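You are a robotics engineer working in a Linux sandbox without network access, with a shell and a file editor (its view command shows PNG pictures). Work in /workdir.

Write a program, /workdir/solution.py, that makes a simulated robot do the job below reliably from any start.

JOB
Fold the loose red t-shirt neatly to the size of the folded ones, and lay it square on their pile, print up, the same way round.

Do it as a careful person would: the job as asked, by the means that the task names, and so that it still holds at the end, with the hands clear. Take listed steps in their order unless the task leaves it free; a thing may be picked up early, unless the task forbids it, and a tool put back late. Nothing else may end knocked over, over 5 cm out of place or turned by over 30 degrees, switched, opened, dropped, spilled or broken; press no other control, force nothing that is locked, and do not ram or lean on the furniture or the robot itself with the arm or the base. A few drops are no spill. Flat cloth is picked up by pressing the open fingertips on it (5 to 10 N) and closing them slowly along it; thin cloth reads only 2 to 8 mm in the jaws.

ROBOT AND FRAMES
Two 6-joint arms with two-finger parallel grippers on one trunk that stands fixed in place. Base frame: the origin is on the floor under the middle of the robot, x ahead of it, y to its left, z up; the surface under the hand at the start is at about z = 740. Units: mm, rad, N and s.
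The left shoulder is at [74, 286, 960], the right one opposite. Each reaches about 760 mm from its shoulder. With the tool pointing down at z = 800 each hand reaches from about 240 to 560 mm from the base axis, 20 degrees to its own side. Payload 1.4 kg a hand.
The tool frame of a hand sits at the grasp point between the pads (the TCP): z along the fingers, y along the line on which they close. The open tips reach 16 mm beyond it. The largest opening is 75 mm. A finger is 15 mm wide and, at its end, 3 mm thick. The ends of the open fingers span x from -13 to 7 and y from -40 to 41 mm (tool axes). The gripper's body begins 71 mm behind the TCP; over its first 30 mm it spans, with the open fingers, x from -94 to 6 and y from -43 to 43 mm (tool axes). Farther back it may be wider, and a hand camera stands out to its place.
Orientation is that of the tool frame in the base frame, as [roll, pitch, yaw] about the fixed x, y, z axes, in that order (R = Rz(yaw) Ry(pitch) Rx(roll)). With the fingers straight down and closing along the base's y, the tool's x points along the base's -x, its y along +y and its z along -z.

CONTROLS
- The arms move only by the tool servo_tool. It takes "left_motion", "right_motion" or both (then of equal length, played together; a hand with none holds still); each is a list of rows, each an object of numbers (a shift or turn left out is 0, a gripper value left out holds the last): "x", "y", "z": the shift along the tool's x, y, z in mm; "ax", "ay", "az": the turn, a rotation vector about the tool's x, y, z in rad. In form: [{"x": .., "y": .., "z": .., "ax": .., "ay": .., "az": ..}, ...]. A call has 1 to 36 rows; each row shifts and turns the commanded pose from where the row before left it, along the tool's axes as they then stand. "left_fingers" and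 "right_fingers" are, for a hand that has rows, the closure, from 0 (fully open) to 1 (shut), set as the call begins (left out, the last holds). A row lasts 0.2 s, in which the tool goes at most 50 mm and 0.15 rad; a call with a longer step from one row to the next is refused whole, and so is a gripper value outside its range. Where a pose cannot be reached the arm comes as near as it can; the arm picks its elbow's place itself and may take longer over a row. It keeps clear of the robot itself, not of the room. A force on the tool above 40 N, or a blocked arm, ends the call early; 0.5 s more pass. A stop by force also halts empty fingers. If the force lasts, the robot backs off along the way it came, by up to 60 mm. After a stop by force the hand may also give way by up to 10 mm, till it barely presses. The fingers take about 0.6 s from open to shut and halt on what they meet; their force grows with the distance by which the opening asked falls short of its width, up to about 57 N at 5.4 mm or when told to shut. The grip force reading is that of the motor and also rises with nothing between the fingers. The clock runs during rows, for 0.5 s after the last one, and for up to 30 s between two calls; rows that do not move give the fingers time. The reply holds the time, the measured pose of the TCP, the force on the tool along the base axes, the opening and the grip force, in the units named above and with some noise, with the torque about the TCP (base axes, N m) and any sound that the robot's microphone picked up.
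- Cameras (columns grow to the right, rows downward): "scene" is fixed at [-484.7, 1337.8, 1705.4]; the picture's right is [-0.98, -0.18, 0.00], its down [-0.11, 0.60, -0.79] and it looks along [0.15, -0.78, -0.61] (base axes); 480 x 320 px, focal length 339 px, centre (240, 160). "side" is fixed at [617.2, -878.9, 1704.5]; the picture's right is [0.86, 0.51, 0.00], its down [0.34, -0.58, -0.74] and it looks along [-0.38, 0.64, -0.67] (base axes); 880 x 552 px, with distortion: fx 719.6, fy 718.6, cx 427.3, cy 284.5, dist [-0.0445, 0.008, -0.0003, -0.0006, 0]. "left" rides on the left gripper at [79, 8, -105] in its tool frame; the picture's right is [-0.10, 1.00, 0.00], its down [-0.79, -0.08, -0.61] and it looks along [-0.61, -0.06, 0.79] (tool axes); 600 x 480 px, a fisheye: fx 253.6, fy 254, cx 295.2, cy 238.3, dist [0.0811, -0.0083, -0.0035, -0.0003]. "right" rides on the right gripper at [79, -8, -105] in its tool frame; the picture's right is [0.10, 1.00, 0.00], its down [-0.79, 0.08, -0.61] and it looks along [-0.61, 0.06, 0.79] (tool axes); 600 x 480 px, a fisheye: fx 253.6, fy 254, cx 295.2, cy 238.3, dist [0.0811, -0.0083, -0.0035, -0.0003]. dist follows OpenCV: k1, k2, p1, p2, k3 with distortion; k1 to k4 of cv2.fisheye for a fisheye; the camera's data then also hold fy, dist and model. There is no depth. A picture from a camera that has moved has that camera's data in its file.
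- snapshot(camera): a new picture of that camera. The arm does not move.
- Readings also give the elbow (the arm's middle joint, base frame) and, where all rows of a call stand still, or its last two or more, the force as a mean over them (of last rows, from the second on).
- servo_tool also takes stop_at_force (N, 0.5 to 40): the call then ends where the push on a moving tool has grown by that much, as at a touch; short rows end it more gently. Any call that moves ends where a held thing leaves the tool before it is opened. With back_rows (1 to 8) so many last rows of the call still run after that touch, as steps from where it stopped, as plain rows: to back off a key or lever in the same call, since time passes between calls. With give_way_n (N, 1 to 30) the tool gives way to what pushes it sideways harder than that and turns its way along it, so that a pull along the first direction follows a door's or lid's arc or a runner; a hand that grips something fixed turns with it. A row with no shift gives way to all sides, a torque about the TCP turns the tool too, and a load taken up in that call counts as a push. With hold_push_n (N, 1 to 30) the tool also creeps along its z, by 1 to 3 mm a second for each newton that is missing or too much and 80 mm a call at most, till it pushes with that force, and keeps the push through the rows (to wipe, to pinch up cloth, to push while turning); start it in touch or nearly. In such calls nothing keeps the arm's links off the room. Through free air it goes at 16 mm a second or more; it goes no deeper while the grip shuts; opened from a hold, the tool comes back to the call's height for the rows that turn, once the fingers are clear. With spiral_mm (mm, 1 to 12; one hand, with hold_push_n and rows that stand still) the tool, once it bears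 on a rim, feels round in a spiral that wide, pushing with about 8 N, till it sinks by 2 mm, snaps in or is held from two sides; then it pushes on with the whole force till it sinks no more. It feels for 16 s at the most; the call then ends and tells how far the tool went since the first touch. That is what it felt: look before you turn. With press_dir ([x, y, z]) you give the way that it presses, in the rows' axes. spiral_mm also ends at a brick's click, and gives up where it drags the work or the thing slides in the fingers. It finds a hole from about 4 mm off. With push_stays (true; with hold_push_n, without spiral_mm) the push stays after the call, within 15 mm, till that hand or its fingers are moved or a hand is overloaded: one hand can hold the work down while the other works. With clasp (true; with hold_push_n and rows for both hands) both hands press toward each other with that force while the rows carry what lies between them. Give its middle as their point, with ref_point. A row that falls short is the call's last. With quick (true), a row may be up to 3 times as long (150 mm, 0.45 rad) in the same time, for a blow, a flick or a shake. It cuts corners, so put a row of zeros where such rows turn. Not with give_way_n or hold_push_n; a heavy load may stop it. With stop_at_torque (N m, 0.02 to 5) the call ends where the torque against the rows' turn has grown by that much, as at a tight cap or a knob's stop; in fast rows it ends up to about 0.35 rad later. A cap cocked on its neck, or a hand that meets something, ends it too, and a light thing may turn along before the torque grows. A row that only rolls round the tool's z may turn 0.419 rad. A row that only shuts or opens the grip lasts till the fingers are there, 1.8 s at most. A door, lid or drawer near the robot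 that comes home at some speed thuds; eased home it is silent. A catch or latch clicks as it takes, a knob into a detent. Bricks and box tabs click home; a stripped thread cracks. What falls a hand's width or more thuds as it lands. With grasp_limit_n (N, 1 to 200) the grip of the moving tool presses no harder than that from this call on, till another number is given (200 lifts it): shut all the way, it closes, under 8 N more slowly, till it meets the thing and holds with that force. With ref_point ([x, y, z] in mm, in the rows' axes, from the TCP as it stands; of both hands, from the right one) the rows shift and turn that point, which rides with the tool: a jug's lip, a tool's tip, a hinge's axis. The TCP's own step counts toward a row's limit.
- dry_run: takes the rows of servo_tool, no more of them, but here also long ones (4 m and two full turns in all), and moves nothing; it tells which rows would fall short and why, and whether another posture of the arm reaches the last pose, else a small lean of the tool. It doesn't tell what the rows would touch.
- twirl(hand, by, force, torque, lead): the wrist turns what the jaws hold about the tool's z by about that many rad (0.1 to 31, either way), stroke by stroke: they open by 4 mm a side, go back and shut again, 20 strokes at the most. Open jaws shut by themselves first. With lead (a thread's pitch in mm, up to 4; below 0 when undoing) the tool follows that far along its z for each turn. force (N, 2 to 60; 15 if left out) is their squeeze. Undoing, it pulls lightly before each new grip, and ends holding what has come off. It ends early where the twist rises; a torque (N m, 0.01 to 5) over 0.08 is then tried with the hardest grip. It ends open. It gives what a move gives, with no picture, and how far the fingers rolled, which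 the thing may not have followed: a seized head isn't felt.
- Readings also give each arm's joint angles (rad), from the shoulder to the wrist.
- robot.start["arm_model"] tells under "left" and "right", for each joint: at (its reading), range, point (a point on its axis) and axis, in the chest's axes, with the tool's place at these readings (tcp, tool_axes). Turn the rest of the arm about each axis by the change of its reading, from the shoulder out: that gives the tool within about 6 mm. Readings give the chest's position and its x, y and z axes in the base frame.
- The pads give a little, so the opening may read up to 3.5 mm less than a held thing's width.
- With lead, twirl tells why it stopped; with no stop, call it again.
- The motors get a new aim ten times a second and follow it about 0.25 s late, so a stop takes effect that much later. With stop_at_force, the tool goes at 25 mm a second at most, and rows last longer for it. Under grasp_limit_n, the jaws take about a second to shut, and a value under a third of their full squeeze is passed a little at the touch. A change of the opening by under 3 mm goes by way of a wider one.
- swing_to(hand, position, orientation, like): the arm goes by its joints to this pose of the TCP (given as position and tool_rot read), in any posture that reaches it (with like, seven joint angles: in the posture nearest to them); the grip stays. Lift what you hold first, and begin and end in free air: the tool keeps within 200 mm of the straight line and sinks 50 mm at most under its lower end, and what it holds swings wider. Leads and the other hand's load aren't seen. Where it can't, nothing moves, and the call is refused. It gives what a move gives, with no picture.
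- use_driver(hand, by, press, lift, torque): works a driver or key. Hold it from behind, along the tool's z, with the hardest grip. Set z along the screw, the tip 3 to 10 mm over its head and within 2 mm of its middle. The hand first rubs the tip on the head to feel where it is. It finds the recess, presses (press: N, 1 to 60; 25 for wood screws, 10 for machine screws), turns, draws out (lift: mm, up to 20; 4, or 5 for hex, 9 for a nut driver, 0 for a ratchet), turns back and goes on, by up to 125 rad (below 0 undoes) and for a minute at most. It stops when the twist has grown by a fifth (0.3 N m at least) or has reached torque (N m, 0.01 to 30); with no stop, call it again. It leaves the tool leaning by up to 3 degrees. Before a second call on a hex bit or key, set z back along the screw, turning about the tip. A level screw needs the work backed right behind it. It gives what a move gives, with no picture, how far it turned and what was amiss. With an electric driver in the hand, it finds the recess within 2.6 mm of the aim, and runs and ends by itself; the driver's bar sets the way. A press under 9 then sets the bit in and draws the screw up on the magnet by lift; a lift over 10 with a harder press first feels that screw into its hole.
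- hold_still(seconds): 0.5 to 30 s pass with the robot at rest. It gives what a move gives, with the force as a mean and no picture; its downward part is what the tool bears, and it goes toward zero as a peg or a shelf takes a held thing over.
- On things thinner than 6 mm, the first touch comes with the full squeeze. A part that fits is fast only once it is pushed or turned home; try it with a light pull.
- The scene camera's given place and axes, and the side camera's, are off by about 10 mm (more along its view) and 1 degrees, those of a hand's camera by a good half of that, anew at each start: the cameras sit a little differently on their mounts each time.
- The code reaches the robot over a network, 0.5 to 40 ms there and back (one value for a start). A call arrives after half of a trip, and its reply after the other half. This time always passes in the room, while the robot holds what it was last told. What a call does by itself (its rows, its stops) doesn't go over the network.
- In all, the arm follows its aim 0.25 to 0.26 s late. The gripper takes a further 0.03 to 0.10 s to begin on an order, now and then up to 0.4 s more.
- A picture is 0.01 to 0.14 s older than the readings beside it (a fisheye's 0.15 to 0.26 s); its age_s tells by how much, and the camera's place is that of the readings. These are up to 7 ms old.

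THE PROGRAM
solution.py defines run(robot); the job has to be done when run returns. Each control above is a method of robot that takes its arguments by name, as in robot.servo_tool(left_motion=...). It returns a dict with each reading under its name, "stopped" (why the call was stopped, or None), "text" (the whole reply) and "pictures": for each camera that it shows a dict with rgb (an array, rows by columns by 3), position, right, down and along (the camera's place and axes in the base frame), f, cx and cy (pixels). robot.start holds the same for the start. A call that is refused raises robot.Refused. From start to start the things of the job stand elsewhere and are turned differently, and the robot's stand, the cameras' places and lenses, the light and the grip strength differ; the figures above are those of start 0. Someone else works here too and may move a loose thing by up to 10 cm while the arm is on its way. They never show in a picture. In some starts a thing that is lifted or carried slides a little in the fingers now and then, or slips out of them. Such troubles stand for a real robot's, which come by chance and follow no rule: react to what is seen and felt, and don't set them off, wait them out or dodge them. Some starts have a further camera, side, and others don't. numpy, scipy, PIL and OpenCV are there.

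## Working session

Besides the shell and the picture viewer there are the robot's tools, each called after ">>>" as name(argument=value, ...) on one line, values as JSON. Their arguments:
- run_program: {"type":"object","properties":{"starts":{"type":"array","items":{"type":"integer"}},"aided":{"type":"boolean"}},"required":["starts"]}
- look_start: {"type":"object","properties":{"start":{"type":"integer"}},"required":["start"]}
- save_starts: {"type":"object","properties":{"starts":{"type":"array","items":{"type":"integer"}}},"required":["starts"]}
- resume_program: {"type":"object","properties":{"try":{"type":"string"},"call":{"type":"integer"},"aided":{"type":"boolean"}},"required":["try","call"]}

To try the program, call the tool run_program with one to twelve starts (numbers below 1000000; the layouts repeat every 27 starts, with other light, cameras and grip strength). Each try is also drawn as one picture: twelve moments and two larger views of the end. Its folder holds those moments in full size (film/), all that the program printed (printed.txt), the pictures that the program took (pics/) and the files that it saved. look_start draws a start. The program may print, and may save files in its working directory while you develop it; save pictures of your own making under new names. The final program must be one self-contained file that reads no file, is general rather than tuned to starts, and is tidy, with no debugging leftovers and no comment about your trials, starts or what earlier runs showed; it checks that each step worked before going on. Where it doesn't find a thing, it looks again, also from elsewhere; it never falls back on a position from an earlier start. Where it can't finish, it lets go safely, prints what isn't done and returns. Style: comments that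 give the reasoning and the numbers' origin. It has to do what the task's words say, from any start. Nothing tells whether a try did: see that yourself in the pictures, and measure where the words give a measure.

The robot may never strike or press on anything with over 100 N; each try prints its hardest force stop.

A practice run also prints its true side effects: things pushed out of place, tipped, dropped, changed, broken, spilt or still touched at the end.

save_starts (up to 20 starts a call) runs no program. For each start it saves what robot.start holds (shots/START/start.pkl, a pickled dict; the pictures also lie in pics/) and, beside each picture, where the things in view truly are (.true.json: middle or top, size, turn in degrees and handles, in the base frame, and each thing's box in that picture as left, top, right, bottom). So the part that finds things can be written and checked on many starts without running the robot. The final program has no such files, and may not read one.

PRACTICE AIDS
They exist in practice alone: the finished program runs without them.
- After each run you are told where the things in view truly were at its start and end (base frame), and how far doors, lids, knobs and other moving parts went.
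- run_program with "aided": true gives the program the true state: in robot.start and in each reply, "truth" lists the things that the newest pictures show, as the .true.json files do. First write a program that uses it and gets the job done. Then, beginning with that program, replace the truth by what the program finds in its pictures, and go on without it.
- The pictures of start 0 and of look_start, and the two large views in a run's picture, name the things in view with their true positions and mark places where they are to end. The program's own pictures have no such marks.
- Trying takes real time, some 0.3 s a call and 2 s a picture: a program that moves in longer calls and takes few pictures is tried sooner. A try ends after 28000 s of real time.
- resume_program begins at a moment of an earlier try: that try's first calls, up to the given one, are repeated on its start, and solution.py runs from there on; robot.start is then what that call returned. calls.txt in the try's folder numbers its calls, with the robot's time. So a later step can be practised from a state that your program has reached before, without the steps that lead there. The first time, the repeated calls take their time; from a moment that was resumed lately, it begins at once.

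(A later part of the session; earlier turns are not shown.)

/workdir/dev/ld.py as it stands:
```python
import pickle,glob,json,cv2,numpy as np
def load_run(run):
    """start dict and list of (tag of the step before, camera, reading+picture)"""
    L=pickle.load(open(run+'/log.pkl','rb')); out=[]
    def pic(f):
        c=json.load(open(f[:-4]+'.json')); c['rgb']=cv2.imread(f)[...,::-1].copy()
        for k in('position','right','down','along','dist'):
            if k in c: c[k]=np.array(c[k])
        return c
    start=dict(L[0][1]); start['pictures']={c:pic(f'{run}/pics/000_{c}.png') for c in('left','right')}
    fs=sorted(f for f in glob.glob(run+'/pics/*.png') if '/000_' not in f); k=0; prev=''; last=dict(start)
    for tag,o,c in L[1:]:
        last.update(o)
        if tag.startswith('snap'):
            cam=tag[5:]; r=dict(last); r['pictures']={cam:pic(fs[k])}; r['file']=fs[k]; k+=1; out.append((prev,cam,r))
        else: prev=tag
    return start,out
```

```bash
cd /workdir; cat dev/p4_job.py
```

```text
# ---------------------------------------------------------------- the job

# Places to look from, for the left hand and mirrored for the right: fingertips' x, y, z, yaw, tilt.
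SURVEY = (335, 290, 1085, -42, 30)
CLOSER = (380, 220, 1040, -50, 22)
# High and low, near and far and turned both ways, so that each joint's error shows.
CALIBRATION = ((380, 150, 880, -5, 0), (540, 150, 850, -75, 0), (300, 170, 830, -85, 0), (430, 170, 860, 40, 0),
               (400, 140, 820, -30, 0), (470, 190, 1020, -30, 20), CLOSER)
FOLD = 100.0        # the long folds lie this far from the shirt's middle
V = {}


class Job:
    def __init__(self, robot):
        self.hands = Hands(robot)

    # ---- looking

    def look_from(self, place):
        x, y, z, yaw, tilt = place
        self.hands.travel({hand: (np.array([x, y * SIDE[hand], z]), down(yaw * SIDE[hand], tilt)) for hand in HANDS})
        return self.hands.look()

    def shirt_in(self, views, near, height=CLOTH):
        found = patches(views, height)
        if not found:
            raise Trouble("the shirt is not to be seen")
        return max(found, key=lambda patch: patch.depth(near))

    def survey(self):
        hands = self.hands
        views = [View(hand, hands.arms[hand], hands.reading["pictures"][hand], hands.reading) for hand in HANDS]
        views += self.look_from(SURVEY)
        sides = ConvexHull(patches(views[-2:])[0].points).equations
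        for place in CALIBRATION + (SURVEY,):
            views += self.look_from(place)
        self.misfit = calibrate(views, hands.arms, lambda p, margin: (p @ sides[:, :2].T + sides[:, 2]).max(1) < margin + 20)
        for hand in HANDS:
            hands.adopt(hand, hands.sent[hand])
        self.patch, *others = patches(views[-4:])
        self.shirt, _ = find_shirt(self.patch)
        self.front = front_edge(views[-2:])
        middle = self.patch.centre[1]
        self.pile_patch = max((other for other in others if other.centre[1] < middle), key=lambda patch: patch.area)
        self.free = (self.pile_patch.points[:, 1].max(),
                     min([other.points[:, 1].min() for other in others if middle < other.centre[1] and other.centre[0] < 650] + [500]))

    # ---- sliding

    def slide(self, start, goal, spots, pivot, yaws, force=3, gap=16):
        """Press on spots (u, v) of the cloth and slide it from one frame to another."""
        def track(t):
            frame = between(start, goal, t, pivot)
            return {hand: (frame(*spot), down(yaws[hand] + wrap(goal.angle - start.angle) * t)) for hand, spot in spots.items()}
        self.hands.touch(track(0.0), gap, force)
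        self.hands.wipe(track, force)
        self.hands.lift_off(spots, 25)

    def bring_near(self):
        """Turn the collar toward the right hand, so that each hand reaches one end of the shirt's right side."""
        y = np.clip(-190, self.free[0] + 75, max(self.free[1] - 500, self.free[0] + 75))
        goal = Frame(Frame((515 + max(0, self.front - 200), y), -55)(30, FOLD), -55)
        turned = wrap(goal.angle - self.shirt.angle)
        self.slide(self.shirt, goal, V.get("spots", {"left": (-320, 115), "right": (-95, -140)}), (-210, 0),
                   {"left": -25 - turned / 2, "right": 25 - turned / 2})
        self.patch = self.shirt_in(self.look_from(CLOSER), goal(-210, 0))
        self.shirt, _ = fit_shirt(self.patch, goal)

    # ---- first long fold

    def take_shoulder(self):
        hands = self.hands
        top, _ = fit_shirt(self.patch, self.shirt, lambda u, v: (u > -100) & (v < 110), (25, 18, 12, 10))
        spot = top(-32, -FOLD)
        if hands.pinch({"right": (spot, hands.upright("right", spot, top.angle + 172))}, V.get("g1", 30)):
            raise Trouble("the shoulder was not caught")
        self.grips = {"right": spot}

    def open_hem(self):
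        hands, shirt = self.hands, self.shirt
        low, _ = fit_shirt(self.patch, shirt, lambda u, v: u < -90, (25, 18, 12, 10))
        crease = straight_edge(self.patch, low, np.array([-1.0, 0]), (-150, 120))
        tip = mirrored(low(HEM[0], -HEM[1]), crease)
        start, end = tip + V.get("in", 14) * low.v, low(HEM[0], V.get("v", -125))
        way = unit(end - start)
        start, end = start - 24 * way, end + 28 * way
        R = hands.aim["right"][1]
        hands.move({"right": [(at(self.grips["right"], 10), lean(R, way, 25))]})
        def track(t):
            return {"left": (start + (end - start) * t, down(bearing(-way), -6 - 14 * min(1, 2 * t)))}
        hands.touch(track(0.0), V.get("gap", 30), 2)
        hands.wipe(track, 2, stops=(0.5, 1.0))
        hands.lift_off(["left"], 30)
        self.shirt = Frame(Frame(self.grips["right"], low.angle)(32, FOLD), low.angle)
        hands.move({"left": [(at(self.shirt(-330, -40), 230), down(self.shirt.angle, 0))], "right": [(at(self.grips["right"], 12), R)]})
        self.patch = self.shirt_in(hands.look(["left"]), self.shirt(-300, -50))

    def take_hem(self):
        hands = self.hands
        hem = straight_edge(self.patch, self.shirt, np.array([-1.0, 0]), (-150, -50))
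        side = straight_edge(self.patch, self.shirt, np.array([0, -1.0]), (-390, -250))
        spot = np.linalg.solve([hem.u, side.u], [hem.u @ hem.origin - 22, side.u @ side.origin - (HEM[1] - FOLD)])
        if hands.pinch({"left": (spot, hands.upright("left", spot, bearing(self.grips["right"] - spot)))}, V.get("g1", 30)):
            raise Trouble("the hem was not caught")
        self.grips["left"] = spot

    def turn_over(self):
        hands, grips = self.hands, self.grips
        ridge = Frame((grips["left"] + grips["right"]) / 2, bearing(grips["right"] - grips["left"]))
        half = np.linalg.norm(grips["right"] - grips["left"]) / 2 + 4
        y = np.clip(0, self.free[0] + 260, max(self.free[1] - 260, self.free[0] + 260))
        near = max(225, self.front + 15)
        yaws = {hand: bearing(-hands.aim[hand][1][:2, 0]) for hand in HANDS}
        def poses(*way):
            return {hand: [(at(Frame(middle, angle)(-SIDE[hand] * half, 0), height), down(yaws[hand] + angle - ridge.angle))
                           for middle, angle, height in way] for hand in HANDS}
        hands.move(poses((ridge.origin, ridge.angle, 60), (ridge.origin - [30, 0], ridge.angle - 10, 170),
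                         ((near + 75, y), -78, 300), ((near, y), -90, 372)), step=35)
        if not all(hands.holds(hand) for hand in HANDS):
            raise Trouble("the shirt slipped")
        far = near + 385
        goals = poses(((near + 30, y), -90, 342), ((near + 235, y), -90, 130), ((far - 35, y), -90, 22), ((far, y), -90, 14))
        hands.move(goals, step=30)
        hands.settle({hand: goals[hand][-1][0] - UP * 6 for hand in HANDS}, within=4)
        hands.stay(HANDS, gap=26)
        self.shirt = Frame((far - FOLD, y - half - 28), -90)
        self.patch = self.shirt_in(self.look_from(CLOSER), self.shirt(-210, 0))
        self.shirt, _ = fit_shirt(self.patch, self.shirt, lambda u, v: v < 80)

    # ---- second long fold

    def fold_side(self):
        hands, shirt, patch = self.hands, self.shirt, self.patch
        crease = straight_edge(patch, shirt, np.array([0, 1.0]), (-380, -50))
        gap, bite = V.get("g2", 32), V.get("bite", 20)
        top, _ = fit_shirt(patch, shirt, lambda u, v: (u > -190) & (v < -150), (30, 20, 12, 10))
        low, _ = fit_shirt(patch, shirt, lambda u, v: (u < -260) & (v < 0), (30, 20, 12, 10))
        inward = {"right": unit(top.v - 0.27 * top.u), "left": low.v}
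        edges = {"right": top(CUFF[0], -CUFF[1]) + 6 * inward["right"], "left": low(HEM[0] + 17, -HEM[1])}
        spots = {hand: edges[hand] + (bite - gap / 2) * inward[hand] for hand in HANDS}
        if hands.pinch({hand: (spots[hand], hands.upright(hand, spots[hand], bearing(inward[hand]) - 90 * SIDE[hand])) for hand in HANDS}, gap):
            raise Trouble("the side was not caught")
        line = Frame(crease(-V.get("width", 192) - (gap / 2 - 3), 0), crease.angle)
        paths = {}
        for hand in HANDS:
            end = mirrored(spots[hand], line) - V.get("roll", 8) * line.u
            paths[hand] = self.arc(hand, spots[hand], end, 0.33 * np.linalg.norm(end - spots[hand]), 20)
        hands.follow(paths, step=28)
        hands.settle({hand: paths[hand][-1][0] for hand in HANDS}, within=4)
        hands.stay(HANDS, gap=26)
        self.patch = self.shirt_in(self.look_from(CLOSER), shirt(-210, 0), 12)
        self.strip, self.length, self.width = rectangle(self.patch, shirt.angle)

    def arc(self, hand, start, end, height, last):
        tip, R = self.hands.aim[hand]
        t = np.linspace(0, 1, 11)[1:]
        along, up = 0.5 * t + 0.25 * (1 - np.cos(np.pi * t)), np.abs(np.sin(np.pi * t))**0.8
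        return [(at(start + (end - start) * a, 12 + (last - 12) * s + height * b), R) for s, a, b in zip(t, along, up)]

    # ---- cross fold

    def turn_strip(self):
        goal = Frame((max(235, self.front + 20) + self.length / 2, np.clip(0, self.free[0] + 260, self.strip.origin[1] + 200)), 180)
        self.slide(self.strip, goal, {"left": (-110, -65), "right": (110, 65)}, (0, 0), {"left": 10, "right": 65})
        self.patch = self.shirt_in(self.look_from(CLOSER), goal.origin, 12)
        self.strip, self.length, self.width = rectangle(self.patch, 180)

    def fold_across(self):
        hands, strip = self.hands, self.strip
        spots, points = {}, strip.local(self.patch.points)
        tools = {hand: down(strip.angle + 90 * SIDE[hand], 24) for hand in HANDS}
        for hand in HANDS:
            side = points[points[:, 0] > self.length / 2 - 70, 1] * -SIDE[hand]
            v = -SIDE[hand] * (np.percentile(side, 90) - V.get("inset", 14))
            edge = points[np.abs(points[:, 1] - v) < 4, 0].max()
            for bite in V.get("bites", (37, 43, 49)):
                gap = bite + 7
                spots[hand] = strip(edge - bite + gap / 2, v)
                if not hands.pinch({hand: (spots[hand], lean(down(strip.angle + 90 * SIDE[hand]), -strip.u, V.get("scoop", 6)))}, gap, 7, height=4):
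                    break
            else:
                raise Trouble("a shoulder was not caught")
            if hand == "left":
                hands.move({hand: [(at(spots[hand], 16), down(strip.angle + 90, 42))]})
        def poses(*way):
            return {hand: [(at(spots[hand] - strip.u * d - SIDE[hand] * 5 * strip.v, z), lean(tools[hand], -strip.u, a)) for d, z, a in way] for hand in HANDS}
        way = V.get("way", [(10, 60, 10), (70, 225, 0), (150, 190, -10), (300, 70, -15), (355, 30, -15)])
        hands.move(poses(*way[:2]), step=V.get("step", 30))
        spy_side()
        hands.move(poses(*way[2:3]), step=V.get("step", 30))
        spy_side(); hands.look()
        hands.move(poses(*way[3:]), step=V.get("step", 30))
        hands.stay(HANDS, gap=26)
        self.patch = self.shirt_in(self.look_from(CLOSER), strip(0, 0), 20)
        spy_side()
        self.packet, self.length, self.width = rectangle(self.patch, 0)

    # ---- onto the pile

    def look_down(self, centre, height):
        """Two pictures of the right hand from nearly straight over a spot."""
        hands, views = self.hands, []
        outward = bearing(centre - hands.arms["right"].base)
        for yaw in (outward + 65, outward - 65):
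            hands.travel({"right": (at(centre + 20 * heading(yaw), height + 215), down(yaw))}, gap=OPEN)
            views += hands.look(["right"])
        return self.shirt_in(views, centre, height)

    def find_pile(self):
        patch = self.look_down(np.array([self.pile_patch.centre[0], self.free[0] - 110]), 38)
        self.pile, *size = rectangle(patch, 0)
        self.pile_size = tuple(size)

    def route(self, t):
        """The packet's frame on its way onto the pile, and the corner it is drawn by."""
        corner = -np.array([self.length, self.width]) / 2
        diagonal, swing, run = bearing(-corner), V.get("swing", 40), V.get("run", 310)
        axle = -corner / 3
        rest = np.linspace(0, 1 - t, 30)
        offset = np.mean([heading(self.pile.angle + diagonal + swing * r) for r in rest], 0) * run * (1 - t)
        angle = self.pile.angle + swing * (1 - t)
        return Frame(Frame(self.pile(*axle) + offset, angle)(*-axle), angle)

    def line_up(self):
        goal = self.route(0.0)
        self.slide(self.packet, goal, {"right": (0, 0)}, (0, 0), {"right": 0}, gap=OPEN)
        self.patch = self.shirt_in(self.look_from(CLOSER), goal.origin, 20)
        self.packet, self.length, self.width = rectangle(self.patch, goal.angle)

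    def put_on_pile(self):
        hands, packet = self.hands, self.packet
        inward = unit(packet.u + packet.v)
        gap, bite = 46, 34
        spot = self.patch.farthest(-inward) + (bite - gap / 2) * inward
        if hands.pinch({"right": (spot, lean(down(bearing(inward) - 90), inward, 16))}, gap, height=8):
            raise Trouble("the packet was not caught")
        held = packet.local(spot)
        def pose(t, z):
            frame = self.route(t)
            inward = unit(frame.u + frame.v)
            return at(frame(*held), z), lean(down(bearing(inward) - 90), inward, 35)
        hands.move({"right": [(at(spot, 66), None)]}, step=20)
        hands.look()
        for ts in np.linspace(0, 1, 13)[1:].reshape(3, 4):
            hands.follow({"right": [pose(t, 66 if t < 1 else 58) for t in ts]}, step=18)
            hands.look(); spy_side()
        hands.stay(["right"], gap=36)
        hands.move({"right": [(hands.aim["right"][0] + np.r_[-25 * unit(self.pile.u + self.pile.v), 30], None)]})
        self.patch = self.look_down(self.pile.origin, 50)

    STEPS = ("survey", "bring_near", "take_shoulder", "open_hem", "take_hem", "turn_over", "fold_side", "turn_strip", "fold_across",
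             "find_pile", "line_up", "put_on_pile")
```

```bash
cd /workdir; cat dev/dbg.py dev/var.py dev/mk.py; cat dev/show.py dev/sides.py; python3 dev/lay.py
```

```text
# ================================================================ development only
import pickle, base64, sys, traceback, zlib
np.set_printoptions(suppress=True, linewidth=200, precision=1)
_T = []
def note(*a):
    if not _T: _T.append(open('trace.txt', 'w'))
    print(*a, file=_T[0]); _T[0].flush()
NECKS={0:(601,24),1:(672,46),2:(650,-153),3:(647,0),4:(649,78),5:(691,38),6:(590,-37),7:(566,-78),8:(624,140),9:(591,68),10:(700,-25),11:(722,11),12:(611,-126),13:(621,103),14:(631,94),15:(629,55),16:(678,95),17:(621,-5),18:(656,71),19:(660,46),20:(645,42),21:(601,62),22:(603,75),23:(769,-117),24:(644,77),25:(695,86),26:(629,97)}
class Spy:
    def __init__(s, r): s.r = r; s.start = r.start; s.Refused = r.Refused; s.n = 0; s.step = ''; s.truth = {}; s.t0 = time.time(); s.job = None; s.k = 0; s.views = []; s.keep(r.start)
    def keep(s, o):
        for t in o.get('truth', []): s.truth[t['name'] + ('2' if 'folded' in t['name'] and t['centre'][2] < 760 else '')] = t
    def servo_tool(s, **a):
        o = s.r.servo_tool(**a); s.n += 1; s.keep(o); H = s.job.hands; H.reading.update(o)
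        f = sys._getframe(1); who = []
        while f and f.f_code.co_name != 'run': who.append(f.f_code.co_name); f = f.f_back
        line = f"{s.n:3d} t={o['clock']:5.1f} r={time.time()-s.t0:4.0f} {'.'.join(w for w in who[::-1] if w not in ('servo','follow','move'))}"
        for h in HANDS:
            if h + '_motion' in a:
                line += f" | {h[0]} n{len(a[h+'_motion'])} {(H.tip(h)-[0,0,TABLE]).round().astype(int)} off{(H.read(h)[0]-H.sent[h][0]).round().astype(int)} F{np.round(o[h+'_force']).astype(int)} g{o[h+'_finger_gap']}"
        note(line, o['stopped'] or '', *[l for l in o['text'].split('\n') if 'reach' in l or 'short' in l])
        return o
    def snapshot(s, camera):
        o = s.r.snapshot(camera=camera); s.n += 1; s.keep(o); return o
    def __getattr__(s, k): return getattr(s.r, k)
def ortho(v, h, X, Y):
    cells = np.stack(np.meshgrid(X, Y, [TABLE + h], indexing='ij'), -1)[:, :, 0]
    px = v.project(cells).astype(np.float32); free = cv2.remap(v.unhidden().astype(np.float32), px, None, cv2.INTER_LINEAR) > .99
    d = np.linalg.norm(cells - v.position, axis=-1)
    return cv2.remap(v.rgb, px, None, cv2.INTER_CUBIC), np.where(free, d / (v.position[2] - TABLE) * d, 1e9)
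def record(views, tag):
    s = SPY[0]; s.k += 1
    s.views.append((s.k, s.step, tag, s.n, [dict(v.__dict__, red=None, blue=None, light=None, rgb=cv2.imencode('.png', v.rgb)[1], lens={k: x for k, x in v.lens.items() if k != 'rgb'}, arm=None, error=v.arm.error.copy()) for v in views], dict(s.truth)))
_look = Hands.look
def look(self, hands=HANDS):
    views = _look(self, hands); record(views, 'look'); return views
Hands.look = look
def spy_side():
    s = SPY[0]
    if 'side' in s.cams: s.snapshot('side'); note('    side picture, call', s.n)
def peek(H, hands): H.look(list(hands))
_stay = Hands.stay
def stay(self, hands, rows=1, gap=None, **o):
    if PEEK and gap is not None: peek(self, hands)
    _stay(self, hands, rows, gap, **o)
    if PEEK and gap: peek(self, hands); spy_side()
Hands.stay = stay
SPY = []
def state(job):
    pack = lambda x: ('F', x.origin, x.angle) if isinstance(x, Frame) else ('P', x.__dict__) if isinstance(x, Patch) else ('x', x)
    H = job.hands
    return dict(job={k: pack(x) for k, x in job.__dict__.items() if k != 'hands'}, sent=dict(H.sent), aim=dict(H.aim), arms={h: dict(H.arms[h].__dict__) for h in HANDS},
                reading={k: x for k, x in H.reading.items() if k not in ('pictures', 'truth')}, n=SPY[0].n, cams=SPY[0].cams, layout=SPY[0].layout, truth=dict(SPY[0].truth))
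def restore(robot, S):
    job = Job.__new__(Job); H = job.hands = Hands.__new__(Hands); H.robot = robot; H.sent = S['sent']; H.aim = S['aim']; H.reading = S['reading']; H.arms = {}
    for h in HANDS: H.arms[h] = Arm.__new__(Arm); H.arms[h].__dict__.update(S['arms'][h])
    for k, x in S['job'].items():
        if x[0] == 'P': p = Patch.__new__(Patch); p.__dict__.update(x[1])
        setattr(job, k, Frame(*x[1:]) if x[0] == 'F' else p if x[0] == 'P' else x[1])
    return job
def run(robot):
    s = Spy(robot); SPY[:] = [s]; steps = list(Job.STEPS); saved = {}
    if robot.start.get('clock', 1) > 0.5 or 'arm_model' not in robot.start:
        here = np.r_[robot.start.get('left_position', [0]*3), robot.start.get('right_position', [0]*3)]; now = robot.start.get('clock', 0)
        step, S = min(pickle.loads(zlib.decompress(base64.b64decode(CHECKPOINTS))), key=lambda c: np.abs(np.r_[c[1]['reading']['left_position'], c[1]['reading']['right_position']] - here).sum() + abs(c[1]['reading']['clock'] - now))
        job = restore(s, S); s.n = S['n']; s.cams = S['cams']; s.layout = S['layout']; s.truth = dict(S['truth'], **s.truth); steps = steps[steps.index(step):]; note('resumed', step, s.layout, list(robot.start), here, S['reading']['left_position'])
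    else:
        job = Job(s); s.cams = list(robot.start['pictures']); T = s.truth.get('red t-shirt')
        s.layout = min(NECKS, key=lambda k: np.hypot(*(np.array(NECKS[k]) - T['neck'][:2]))) if T else -1
    s.job = job; V.update(VARIANTS.get(s.layout, {})); note('layout', s.layout, V)
    try:
        for step in steps:
            s.step = step; saved[step] = state(job); note('==', step, 'after call', s.n)
            getattr(job, step)()
            note('   ', {k: (x.origin.round().tolist(), round(x.angle, 1)) if isinstance(x, Frame) else np.round(x, 1).tolist() for k, x in job.__dict__.items() if isinstance(x, (Frame, float, tuple)) or k == 'misfit' and step == 'survey'})
            T = s.truth.get('red t-shirt')
            if T: note('    TRUTH', *[(k, T.get(k)) for k in ('own_corners', 'neck', 'top_z')])
            if step == V.get('until', UNTIL): break
        saved['end'] = state(job)
    except Exception:
        print(s.step, traceback.format_exc()[-700:]); note(traceback.format_exc())
        try: job.hands.stay(HANDS, gap=40); job.look_from(CLOSER)
        except Exception: pass
    finally:
        pickle.dump(dict(saved=saved, views=s.views, arms={h: job.hands.arms[h].__dict__ for h in HANDS}), open('log.pkl', 'wb'))
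PEEK = False; UNTIL = 'fold_across'
VARIANTS = {0: dict(), 7: dict(way=[(5, 45, 5), (90, 105, -10), (220, 110, -20), (340, 75, -15), (385, 30, -15)])}
# mk.py [run:step ...] : build the development solution, with checkpoints to resume from
import sys,pickle,base64,zlib,os
os.chdir('/workdir'); C=[]
for a in sys.argv[1:]:
    run,step=a.split(':'); step,_,as_=step.partition('='); S=pickle.load(open(f'runs/{run}/log.pkl','rb'))['saved'][step]; C.append((as_ or step,S)); print(run,step,'call',S['n'])
src=''.join(open(f'dev/{f}.py').read() for f in('p0_base','p1_view','p2_motion','p3_shapes','p4_job','dbg','var'))
open('solution.py','w').write(src+'CHECKPOINTS=%r\n'%base64.b64encode(zlib.compress(pickle.dumps(C))))
# show.py out cols mm_per_px regex runs... : plan views of a run's looks ("step k" matched by regex); env BOX=x0,x1,y0,y1  H=height RAW=1
import sys,re,os,pickle
exec(''.join(open('/workdir/dev/%s.py'%f).read() for f in('p0_base','p1_view','p2_motion','p3_shapes')))
def load(run):
    L=pickle.load(open(f'/workdir/runs/{run}/log.pkl','rb')); out=[]
    for k,step,tag,n,vs,truth in L['views']:
        views=[]
        for d in vs:
            arm=Arm.__new__(Arm); arm.__dict__.update(L['arms'][d['hand']]); v=View.__new__(View); v.__dict__.update(d); v.arm=arm; v.rgb=cv2.imdecode(d['rgb'],1); v.place(); views.append(v)
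        out.append((k,step,n,views,truth))
    return L,out
def colours(v):
    r,g,b=cv2.split(cv2.GaussianBlur(v.rgb.astype(np.float32),(0,0),0.9)); v.red=(r-g)/(r+g+14); v.blue=(b-r)/(b+r+14); v.light=g; return v
def ortho(v,h,X,Y):
    cells=np.stack(np.meshgrid(X,Y,[TABLE+h],indexing='ij'),-1)[:,:,0]
    px=v.project(cells).astype(np.float32); free=cv2.remap(v.unhidden().astype(np.float32),px,None,cv2.INTER_LINEAR)>.99
    d=np.linalg.norm(cells-v.position,axis=-1); im=cv2.remap(v.rgb,px,None,cv2.INTER_CUBIC).astype(np.float32)
    red=(im[...,0]>1.5*im[...,1])&free
    if red.sum()>50: im*=200/np.percentile(im[...,0][red],70)
    return np.clip(im,0,255).astype(np.uint8),np.where(free,d/(v.position[2]-TABLE)*d,1e9)
def mosaic(views,h,box,s):
    X=np.arange(box[1],box[0],-s); Y=np.arange(box[3],box[2],-s); o=[ortho(v,h,X,Y) for v in views]
    w=np.array([a[1] for a in o]); im=np.take_along_axis(np.array([a[0] for a in o]),w.argmin(0)[None,...,None],0)[0]; im[w.min(0)>1e8]=0
    im=np.ascontiguousarray(im[...,::-1])
    for x in range(0,900,100):
        for y in range(-800,700,100):
            c=(int((box[3]-y)/s),int((box[1]-x)/s)); cv2.drawMarker(im,c,(0,255,255) if y==0 and x==400 else (255,255,255),cv2.MARKER_CROSS,5)
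    return im
def sheet(ims,cols,out):
    H=max(i.shape[0] for i in ims); W=max(i.shape[1] for i in ims); ims=[np.pad(i,((0,H-i.shape[0]+2),(0,W-i.shape[1]+2),(0,0))) for i in ims]
    while len(ims)%cols: ims.append(ims[0]*0)
    cv2.imwrite(out,np.vstack([np.hstack(ims[i:i+cols]) for i in range(0,len(ims),cols)]))
if __name__=='__main__':
    out,cols,s,rx=sys.argv[1],int(sys.argv[2]),float(sys.argv[3]),sys.argv[4]; ims=[]
    box=[float(x) for x in os.environ.get('BOX','130,760,-340,380').split(',')]
    for run in sys.argv[5:]:
        L,looks=load(run); last={}
        for k,step,n,views,truth in looks: last[step]=k
        for k,step,n,views,truth in looks:
            name=f"{step} {k}"+(' last' if last[step]==k else '')
            if not re.search(rx,name): continue
            if os.environ.get('RAW'):
                for v in views:
                    x0,y0,x1,y1=[int(x) for x in os.environ.get('CROP','100,40,500,360').split(',')]
                    im=v.rgb[y0:y1,x0:x1,::-1].astype(np.float32); im=(255*np.clip(im/np.percentile(im,99.5),0,1)**.75).astype(np.uint8); im=cv2.resize(im,None,fx=1/s,fy=1/s,interpolation=cv2.INTER_CUBIC)
                    cv2.putText(im,f'{run[:3]}/{run[9:]} {name} {v.hand[0]}',(4,14),0,0.45,(0,255,255),1); ims.append(im)
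                continue
            im=mosaic(views,float(os.environ.get('H',6)),box,s); cv2.putText(im,f'{run[:3]}/{run[9:]} {name}',(4,14),0,0.45,(0,255,255),1); ims.append(im)
    sheet(ims,cols,'/workdir/view/'+out+'.png')
# sides.py out cols scale runs... : side pictures cropped round a point (env AT=x,y,z R=mm), and the last plan view
import sys,glob,json,os,cv2,numpy as np; sys.path.insert(0,'/workdir/dev')
from show import *
out,cols,px=sys.argv[1],int(sys.argv[2]),int(sys.argv[3]); P=np.array([float(x) for x in os.environ.get('AT','480,0,800').split(',')]); R=float(os.environ.get('R',250)); ims=[]
for run in sys.argv[4:]:
    fs=sorted(glob.glob(f'/workdir/runs/{run}/pics/*_side.png')); fs=[f for f in fs if '/000_' not in f][-int(os.environ.get('N',99)):]
    for f in fs:
        c=json.load(open(f[:-4]+'.json')); d=P-c['position']; z=d@c['along']; u,v=c['cx']+c['f']*(d@c['right'])/z,c['cy']+c['f']*(d@c['down'])/z; r=c['f']*R/z
        im=cv2.warpAffine(cv2.imread(f),np.array([[1,0,r-u],[0,1,r-v]])*px/2/r,(px,px),flags=cv2.INTER_CUBIC); cv2.putText(im,run[:3]+'/'+run[9:]+' '+f[-12:-9],(4,14),0,0.45,(0,255,255),1); ims.append(im)
    if not os.environ.get('NOPLAN'):
        L,looks=load(run); ims.append(mosaic(looks[-1][3],float(os.environ.get('H',25)),[P[0]-R*.8,P[0]+R*.8,P[1]-R*.8,P[1]+R*.8],1.6*R/px))
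sheet(ims,cols,'/workdir/view/'+out+'.png')
0 neck [601  24] 13 Lhem [154  95] Rhem [ 230 -236] cuffL [432  79] [430 206] pile [400.0, -462.0] -73.0 gun [355.0, 385.0] side
1 neck [672  46] 2 Lhem [246 202] Rhem [ 258 -138] cuffL [517 133] [539 258] pile [442.0, -420.0] -97.0 gun [406.0, 435.0] side
2 neck [ 650 -153] -25 Lhem [341 179] Rhem [ 197 -129] cuffL [551  -5] [627  96] pile [389.0, -515.0] -81.0 gun [406.0, 335.0] side
3 neck [647   0] -29 Lhem [361 352] Rhem [197  54] cuffL [558 154] [641 250] pile [434.0, -334.0] -98.0 gun [406.0, 485.0] side
4 neck [649  78] -17 Lhem [298 364] Rhem [198  40] cuffL [531 211] [593 322] pile [390.0, -307.0] -80.0 gun [405.0, 535.0] side
5 neck [691  38] -6 Lhem [293 254] Rhem [255 -84] cuffL [551 147] [591 267] pile [459.0, -414.0] -74.0 gun [0, 0] side
6 neck [590 -37] -7 Lhem [194 182] Rhem [ 153 -155] cuffL [451  73] [491 193] pile [350.0, -386.0] -93.0 gun [406.0, 435.0] side
7 neck [566 -78] -17 Lhem [213 205] Rhem [ 115 -121] cuffL [447  54] [508 165] pile [399.0, -470.0] -94.0 gun [356.0, 385.0] side
8 neck [624 140] -6 Lhem [223 350] Rhem [189  12] cuffL [482 246] [520 367] pile [364.0, -326.0] -91.0 gun [405.0, 535.0] side
9 neck [591  68] 0 Lhem [171 238] Rhem [ 171 -102] cuffL [439 160] [465 284] pile [426.0, -397.0] -85.0 gun [356.0, 435.0] side
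10 neck [700 -25] 4 Lhem [269 113] Rhem [ 294 -226] cuffL [542  55] [558 181] pile [394.0, -468.0] -80.0 gun [406.0, 385.0] side
11 neck [722  11] -17 Lhem [373 299] Rhem [271 -25] cuffL [605 145] [667 255] pile [0, 0] None gun [455.0, 486.0] side
12 neck [ 611 -126] -26 Lhem [307 211] Rhem [159 -95] cuffL [514  23] [592 124] pile [317.0, -488.0] -91.0 gun [356.0, 335.0] side
13 neck [621 103] 6 Lhem [186 228] Rhem [ 222 -111] cuffL [461 178] [473 304] pile [338.0, -342.0] -90.0 gun [356.0, 485.0] side
14 neck [631  94] 13 Lhem [184 166] Rhem [ 260 -166] cuffL [463 149] [460 276] pile [396.0, -399.0] -95.0 gun [356.0, 435.0] side
15 neck [629  55] 4 Lhem [198 193] Rhem [ 223 -146] cuffL [471 135] [488 261] pile [362.0, -412.0] -84.0 gun [406.0, 435.0] side
16 neck [678  95] -19 Lhem [334 390] Rhem [225  68] cuffL [563 231] [627 340] pile [427.0, -305.0] -96.0 gun [405.0, 535.0] side
17 neck [621  -5] -22 Lhem [294 309] Rhem [168  -7] cuffL [514 137] [584 243] pile [432.0, -341.0] -102.0 gun [356.0, 485.0] side
18 neck [656  71] 12 Lhem [209 150] Rhem [ 280 -183] cuffL [488 129] [487 256] pile [478.0, -382.0] -98.0 gun [405.0, 435.0] side
19 neck [660  46] -20 Lhem [324 350] Rhem [207  30] cuffL [549 185] [616 292] pile [467.0, -352.0] -101.0 gun [406.0, 485.0] side
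20 neck [645  42] -6 Lhem [244 253] Rhem [210 -86] cuffL [503 148] [541 269] pile [513.0, -401.0] -90.0 gun [405.0, 435.0] side
21 neck [601  62] -6 Lhem [201 274] Rhem [166 -64] cuffL [459 169] [498 290] pile [362.0, -294.0] -78.0 gun [405.0, 535.0] side
22 neck [603  75] -9 Lhem [216 310] Rhem [161 -25] cuffL [468 191] [513 309] pile [425.0, -365.0] -74.0 gun [406.0, 485.0] side
23 neck [ 769 -117] -8 Lhem [377 111] Rhem [ 329 -226] cuffL [631  -4] [675 115] pile [412.0, -532.0] -85.0 gun [456.0, 335.0] side
24 neck [644  77] -7 Lhem [248 297] Rhem [207 -41] cuffL [505 187] [545 307] pile [444.0, -360.0] -74.0 gun [455.0, 486.0] side
25 neck [695  86] -2 Lhem [281 269] Rhem [270 -71] cuffL [546 182] [576 306] pile [441.0, -385.0] -90.0 gun [456.0, 485.0] side
26 neck [629  97] -20 Lhem [291 399] Rhem [176  79] cuffL [517 235] [583 343] pile [405.0, -317.0] -85.0 gun [0, 0] side
```

```bash
cd /workdir; ls runs | tail -20; ls runs/018_start7 runs/018_start7/pics | head -40; tail -30 runs/018_start7/trace.txt | cut -c1-260; python3 dev/sides.py a 3 420 018_start7
```

```text
008_start7
009_start0
009_start10
009_start7
010_start0
010_start10
010_start12
010_start14
010_start23
010_start4
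011_start0
011_start10
011_start7
012_start0
013_start7
014_start0
015_start0
016_start0
017_start0
018_start7
runs/018_start7:
calls.txt
film
film.png
log.pkl
pics
printed.txt
solution.py
trace.txt

runs/018_start7/pics:
126_right.json
126_right.png
142_side.json
142_side.png
144_side.json
144_side.png
145_left.json
145_left.png
146_right.json
146_right.png
151_left.json
151_left.png
152_right.json
152_right.png
153_side.json
153_side.png
resumed fold_across 7 ['stopped', 'text', 'clock', 'left_position', 'left_tool_rot', 'left_force', 'left_wrist_torque', 'left_finger_gap', 'left_finger_force', 'left_joint angles', 'left_elbow', 'right_position', 'right_tool_rot', 'right_force', 'right_wrist_t
layout 7 {'way': [(5, 45, 5), (90, 105, -10), (220, 110, -20), (340, 75, -15), (385, 30, -15)]}
== fold_across after call 104
105 t=126.3 r=   2 fold_across.pinch.touch.travel | l n8 [281  66  32] off[ 6 -7 11] F[1 0 0] g44.3 
106 t=127.1 r=   5 fold_across.pinch.touch.settle | l n1 [277  72  20] off[ 6 -7 12] F[0 0 0] g44.3 
107 t=129.2 r=  24 fold_across.pinch.touch.stay.stay | l n8 [278  72   3] off[ 8 -7 -5] F[-1  0  8] g44.3 
108 t=132.0 r=  58 fold_across.pinch.stay.stay | l n1 [287  72   3] off[16 -7 -5] F[-1  1 10] g5.0 
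109 t=133.2 r=  81 fold_across.pinch.lift_off | l n1 [281  76   9] off[10 -3 -6] F[1 0 0] g5.0 
110 t=135.0 r= 106 fold_across | l n6 [276  70  16] off[ 0 -3  0] F[ 0 -1  0] g5.0 
111 t=137.1 r= 126 fold_across.pinch.touch.travel | r n8 [264 -88  27] off[2 7 6] F[1 0 1] g44.3 
112 t=137.9 r= 134 fold_across.pinch.touch.settle | r n1 [260 -96  18] off[-1  5  5] F[-1  0  1] g44.3 
113 t=138.6 r= 142 fold_across.pinch.touch.settle | r n1 [260 -97  18] off[-3  4  4] F[0 0 1] g44.3 
114 t=140.8 r= 164 fold_across.pinch.touch.stay.stay | r n8 [262 -96   6] off[-1  4 -7] F[-2 -1  7] g44.3 
115 t=143.3 r= 198 fold_across.pinch.stay.stay | r n1 [273 -93   5] off[ 9  7 -8] F[-1 -1  7] g3.2 
116 t=144.0 r= 208 fold_across.pinch.lift_off | r n1 [266 -98  13] off[ 2  3 -4] F[1 0 0] g3.2 
117 t=146.0 r= 234 fold_across | l n7 [361  85 107] off[-5  0  2] F[-2  0 -1] g5.0 | r n7 [352 -93 103] off[-1  0 -1] F[-1 -1  0] g3.2 
    side picture, call 118
119 t=147.6 r= 255 fold_across | l n5 [492  95 114] off[-3  0  4] F[-3  0 -1] g5.0 | r n5 [483 -81 115] off[0 1 6] F[-3 -1  0] g3.2 
    side picture, call 120
123 t=150.3 r= 291 fold_across | l n8 [653 104  39] off[-7 -5  9] F[-1  0  1] g5.0 | r n8 [644 -68  34] off[-3  2  4] F[2 1 0] g3.2 
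124 t=151.3 r= 302 fold_across.stay.stay | l n1 [655 103  39] off[-5 -5  9] F[0 0 0] g25.9 | r n1 [644 -68  33] off[-3  2  3] F[-1  0  0] g26.3 
125 t=153.8 r= 319 fold_across.look_from.travel | l n10 [378 215 293] off[-2 -5 -7] F[0 0 0] g25.9 | r n10 [ 377 -220  295] off[-2  0 -5] F[ 1  0 -1] g26.3 
    side picture, call 128
    {'shirt': ([546.0, -207.0], -93.7), 'front': 154.0, 'free': [-375.0, 325.1], 'strip': ([455.0, 6.0], 184.5), 'length': 227.4, 'width': 222.2, 'packet': ([594.0, 20.0], -3.0)}
    TRUTH ('own_corners', [[670.0, 91.0, 749.0], [651.0, -1.0, 744.0], [664.0, 63.0, 749.0], [615.0, 19.0, 745.0]]) ('neck', [709.0, 16.0, 742.0]) ('top_z', 784.0)
```

View /workdir/start0/pics/000_side.png

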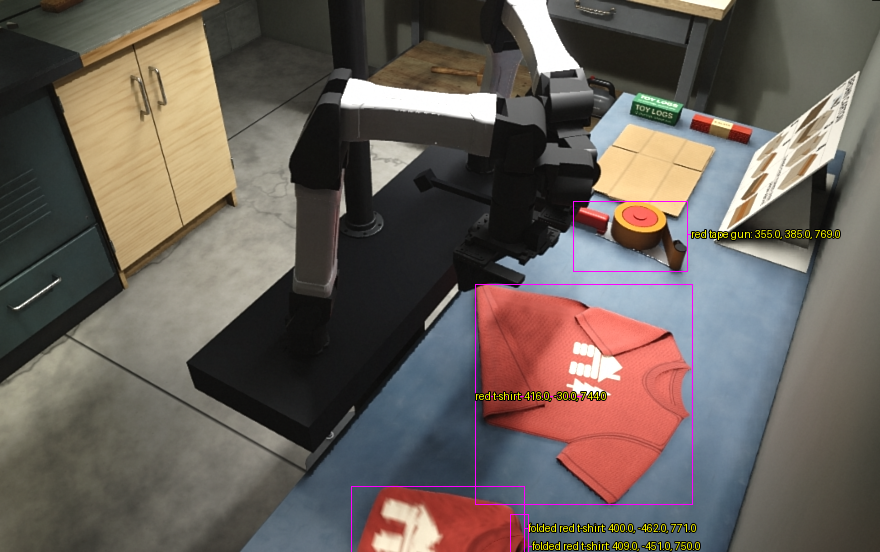

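View /workdir/view/a.png

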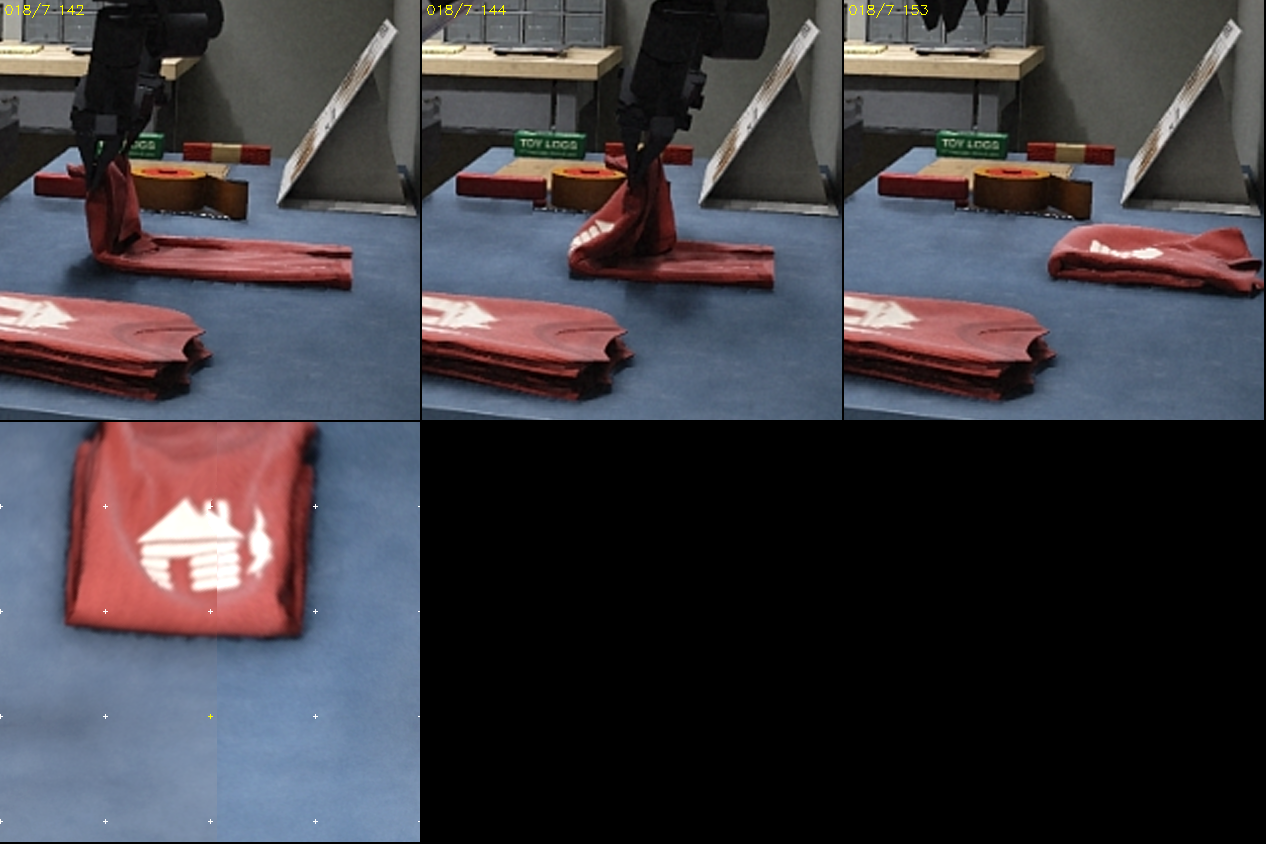

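```bash
cd /workdir; wc -l runs/018_start7/calls.txt; head -3 runs/018_start7/calls.txt | cut -c1-200; tail -3 runs/018_start7/calls.txt | cut -c1-200; cat > dev/var.py <<'E'
PEEK = False; UNTIL = 'put_on_pile'
VARIANTS = {}
E
python3 dev/mk.py 018_start7:end=find_pile; cat dev/fake2.py
```

```text
128 runs/018_start7/calls.txt
1 2.0 s servo_tool
2 2.5 s snapshot
3 2.5 s snapshot
126 154.3 s snapshot
127 154.3 s snapshot
128 154.4 s snapshot
018_start7 end call 128
# fake2.py run : run solution.py against a kinematic stand-in that replays a run's calibration pictures and then draws nothing new
import sys,os,importlib.util,numpy as np; sys.path.insert(0,'/workdir/dev')
from ld import *
from scipy.spatial.transform import Rotation as Rot
st,Vs=load_run('/workdir/runs/010_start'+sys.argv[1]); os.chdir('/tmp')
sp=importlib.util.spec_from_file_location('sol','/workdir/solution.py'); m=importlib.util.module_from_spec(sp); sp.loader.exec_module(m)
class Fake:
    Refused=Exception
    def __init__(s):
        s.start=st; s.t=0; s.arm={h:m.Arm(st['arm_model'][h],np.array(st['chest position'])) for h in m.HANDS}; s.q={h:np.array(st[h+'_joint angles']) for h in m.HANDS}
        s.p={h:[np.array(st[h+'_position'],float),Rot.from_euler('xyz',st[h+'_tool_rot']).as_matrix()] for h in m.HANDS}
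    def servo_tool(s,**a):
        n=set()
        for h in s.p:
            rows=a.get(h+'_motion')
            if rows is None: continue
            n.add(len(rows)); assert 1<=len(rows)<=36; assert 0<=a.get(h+'_fingers',0)<=1; A=s.arm[h]
            for r in rows:
                d=np.array([r.get(k,0) for k in 'xyz']); w=np.array([r.get(k,0) for k in('ax','ay','az')])
                assert np.linalg.norm(d)<=50 and np.linalg.norm(w)<=.15,(d,w)
                s.p[h][0]=s.p[h][0]+s.p[h][1]@d; s.p[h][1]=s.p[h][1]@Rot.from_rotvec(w).as_matrix()
                q=s.q[h][A.used]=A.angles(*s.p[h],s.q[h][A.used])
                if (q<A.range[:,0]).any() or (q>A.range[:,1]).any(): m.note('   LIMIT',h,q,s.p[h][0])
        assert len(n)==1; s.t+=n.pop()*.2+.5
        o={k:v for k,v in st.items() if k not in('pictures','truth')}; o.update(stopped=None,text='',clock=s.t)
        for h,(p,R) in s.p.items(): o[h+'_position']=list(p); o[h+'_tool_rot']=list(Rot.from_matrix(R).as_euler('xyz')); o[h+'_finger_gap']=3.0; o[h+'_joint angles']=s.q[h].copy()
        return o
    def snapshot(s,camera):
        if camera not in s.p: return dict(pictures={})
        p,R=s.p[camera]; r=min((r for _,c,r in Vs if c==camera),key=lambda r:np.linalg.norm(p-r[camera+'_position'])+100*np.linalg.norm(R-Rot.from_euler('xyz',r[camera+'_tool_rot']).as_matrix()))
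        return dict(pictures=r['pictures'])
m.run(Fake()); print(open('/tmp/trace.txt').read())
```

>>> resume_program(try="018_start7", call=128, aided=true)

```text
start 7: the program ran to its end; ended at 206 s after 42 calls; force stops 0; side effects: none; picture: runs/019_start7/film.png
truly, at the start (base frame, mm): red t-shirt middle [378.0, -34.0, 744.0], its own corners (two of the hem, then the upper outer ends) [[235.0, 197.0, 756.0], [327.0, -121.0, 749.0], [416.0, -299.0, 743.0], [454.0, -9.0, 749.0]], the middle of its top edge [567.0, -78.0, 742.0], 81% lying open; folded red t-shirt middle [399.0, -470.0, 771.0], turned -94.0 degrees; folded red t-shirt middle [409.0, -471.0, 750.0], turned -97.0 degrees; red tape gun middle [356.0, 385.0, 769.0], turned 0.0 degrees
truly, at the end (base frame, mm): red t-shirt middle [389.0, -484.0, 790.0], its own corners (two of the hem, then the upper outer ends) [[477.0, -414.0, 787.0], [455.0, -502.0, 788.0], [465.0, -452.0, 791.0], [421.0, -487.0, 786.0]], the middle of its top edge [493.0, -503.0, 764.0], 31% lying open; folded red t-shirt middle [368.0, -488.0, 771.0], turned -100.0 degrees; folded red t-shirt middle [408.0, -472.0, 750.0], turned -97.0 degrees; red tape gun middle [356.0, 385.0, 769.0], turned 0.0 degrees
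```

```bash
cd /workdir; cut -c1-200 runs/019_start7/trace.txt | tail -n +3; AT=450,-380,790 R=260 H=45 python3 dev/sides.py a 3 420 019_start7; BOX=200,760,-640,-20 H=30 python3 dev/show.py b 3 1.5 'find_pile|line_up|last' 019_start7
```

```text
== find_pile after call 128
129 t=156.2 r=   2 find_pile.look_down.travel | r n6 [ 425 -468  258] off[-2  5  5] F[-2  0 -2] g74.5 
131 t=160.6 r=   8 find_pile.look_down.travel | r n17 [ 410 -506  250] off[ 0 -1 -3] F[ 1 -1  1] g74.5 
    {'shirt': ([546.0, -207.0], -93.7), 'front': 154.0, 'free': [-375.0, 325.1], 'strip': ([455.0, 6.0], 184.5), 'length': 227.4, 'width': 222.2, 'packet': ([594.0, 20.0], -3.0), 'pile': ([395.0, -472
    TRUTH ('own_corners', [[670.0, 91.0, 749.0], [651.0, -1.0, 744.0], [664.0, 63.0, 749.0], [615.0, 19.0, 745.0]]) ('neck', [709.0, 16.0, 742.0]) ('top_z', 784.0)
== line_up after call 132
133 t=165.1 r=  16 line_up.slide.touch.travel | r n17 [596  19  24] off[ 2 -1  7] F[-2 -1  3] g74.5 
134 t=165.8 r=  23 line_up.slide.touch.settle | r n1 [599  21  23] off[ 6 -1 15] F[-2 -1  4] g74.5 
135 t=166.6 r=  30 line_up.slide.touch.settle | r n1 [601  23  23] off[13  1 23] F[2 0 6] g74.5 
136 t=167.3 r=  37 line_up.slide.touch.settle | r n1 [601  23  23] off[18  4 30] F[1 0 7] g74.5 
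137 t=169.4 r=  61 line_up.slide.touch.stay.stay | r n8 [600  23  23] off[17  3 31] F[2 1 5] g74.5 
138 t=170.6 r=  73 line_up.slide.wipe | r n3 [586 -17  17] off[12 16 26] F[-2  0  4] g74.5 
139 t=172.3 r=  88 line_up.slide.wipe | r n6 [ 591 -114   10] off[16 20 19] F[2 3 5] g74.5 
140 t=174.1 r= 106 line_up.slide.wipe | r n6 [ 573 -239    8] off[ 9 11 18] F[-3  1  5] g74.5 
141 t=175.0 r= 116 line_up.slide.lift_off | r n2 [ 563 -250   16] off[  0   0 -17] F[4 1 0] g74.5 
142 t=177.2 r= 124 line_up.look_from.travel | l n8 [378 215 295] off[-2 -5 -5] F[ 0  0 -2] g25.9 | r n8 [ 382 -225  300] off[ 2 -5  0] F[1 0 0] g74.5 
    {'shirt': ([546.0, -207.0], -93.7), 'front': 154.0, 'free': [-375.0, 325.1], 'strip': ([455.0, 6.0], 184.5), 'length': 225.0, 'width': 203.6, 'packet': ([566.0, -233.0], 19.0), 'pile': ([395.0, -4
    TRUTH ('own_corners', [[610.0, -140.0, 749.0], [629.0, -232.0, 745.0], [616.0, -170.0, 749.0], [589.0, -229.0, 745.0]]) ('neck', [675.0, -194.0, 742.0]) ('top_z', 784.0)
== put_on_pile after call 144
145 t=180.5 r= 131 put_on_pile.pinch.touch.travel | r n11 [ 508 -351   38] off[ 1 -2 13] F[0 0 1] g46.1 
146 t=181.3 r= 135 put_on_pile.pinch.touch.settle | r n1 [ 506 -350   23] off[ 1 -3 12] F[1 0 0] g46.1 
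147 t=183.4 r= 150 put_on_pile.pinch.touch.stay.stay | r n8 [ 509 -345   13] off[4 2 2] F[0 0 1] g45.7 
148 t=186.2 r= 174 put_on_pile.pinch.stay.stay | r n1 [ 514 -338    6] off[ 9  8 -5] F[-2  0  6] g6.5 
149 t=187.5 r= 186 put_on_pile.pinch.lift_off | r n1 [ 510 -339   10] off[ 5  7 -8] F[2 0 1] g6.1 
150 t=188.7 r= 196 put_on_pile | r n3 [ 500 -345   54] off[ -6   3 -12] F[ 1  0 -1] g6.1 
153 t=191.3 r= 223 put_on_pile | r n8 [ 486 -447   58] off[-3  1 -8] F[ 1 -1 -1] g5.8 
    side picture, call 156
157 t=193.8 r= 251 put_on_pile | r n7 [ 395 -512   59] off[-2  0 -7] F[ 3 -2 -2] g5.8 
    side picture, call 160
161 t=196.3 r= 284 put_on_pile | r n7 [ 295 -553   56] off[ 2  0 -3] F[ 2 -2 -1] g5.8 
    side picture, call 164
165 t=197.7 r= 304 put_on_pile.stay.stay | r n1 [ 294 -552   56] off[ 1  1 -2] F[1 0 0] g35.6 
166 t=198.5 r= 311 put_on_pile | r n1 [ 271 -569   78] off[ -3   0 -11] F[ 0  0 -1] g35.6 
167 t=201.4 r= 315 put_on_pile.look_down.travel | r n12 [ 406 -463  254] off[ -4  -3 -11] F[ 0  0 -1] g74.9 
169 t=205.8 r= 324 put_on_pile.look_down.travel | r n17 [ 394 -495  260] off[ 0 -3 -5] F[ 1 -1  1] g74.9 
    {'shirt': ([546.0, -207.0], -93.7), 'front': 154.0, 'free': [-375.0, 325.1], 'strip': ([455.0, 6.0], 184.5), 'length': 225.0, 'width': 203.6, 'packet': ([566.0, -233.0], 19.0), 'pile': ([395.0, -4
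    TRUTH ('own_corners', [[477.0, -414.0, 787.0], [455.0, -502.0, 788.0], [465.0, -452.0, 791.0], [421.0, -487.0, 786.0]]) ('neck', [493.0, -503.0, 764.0]) ('top_z', 811.0)
```

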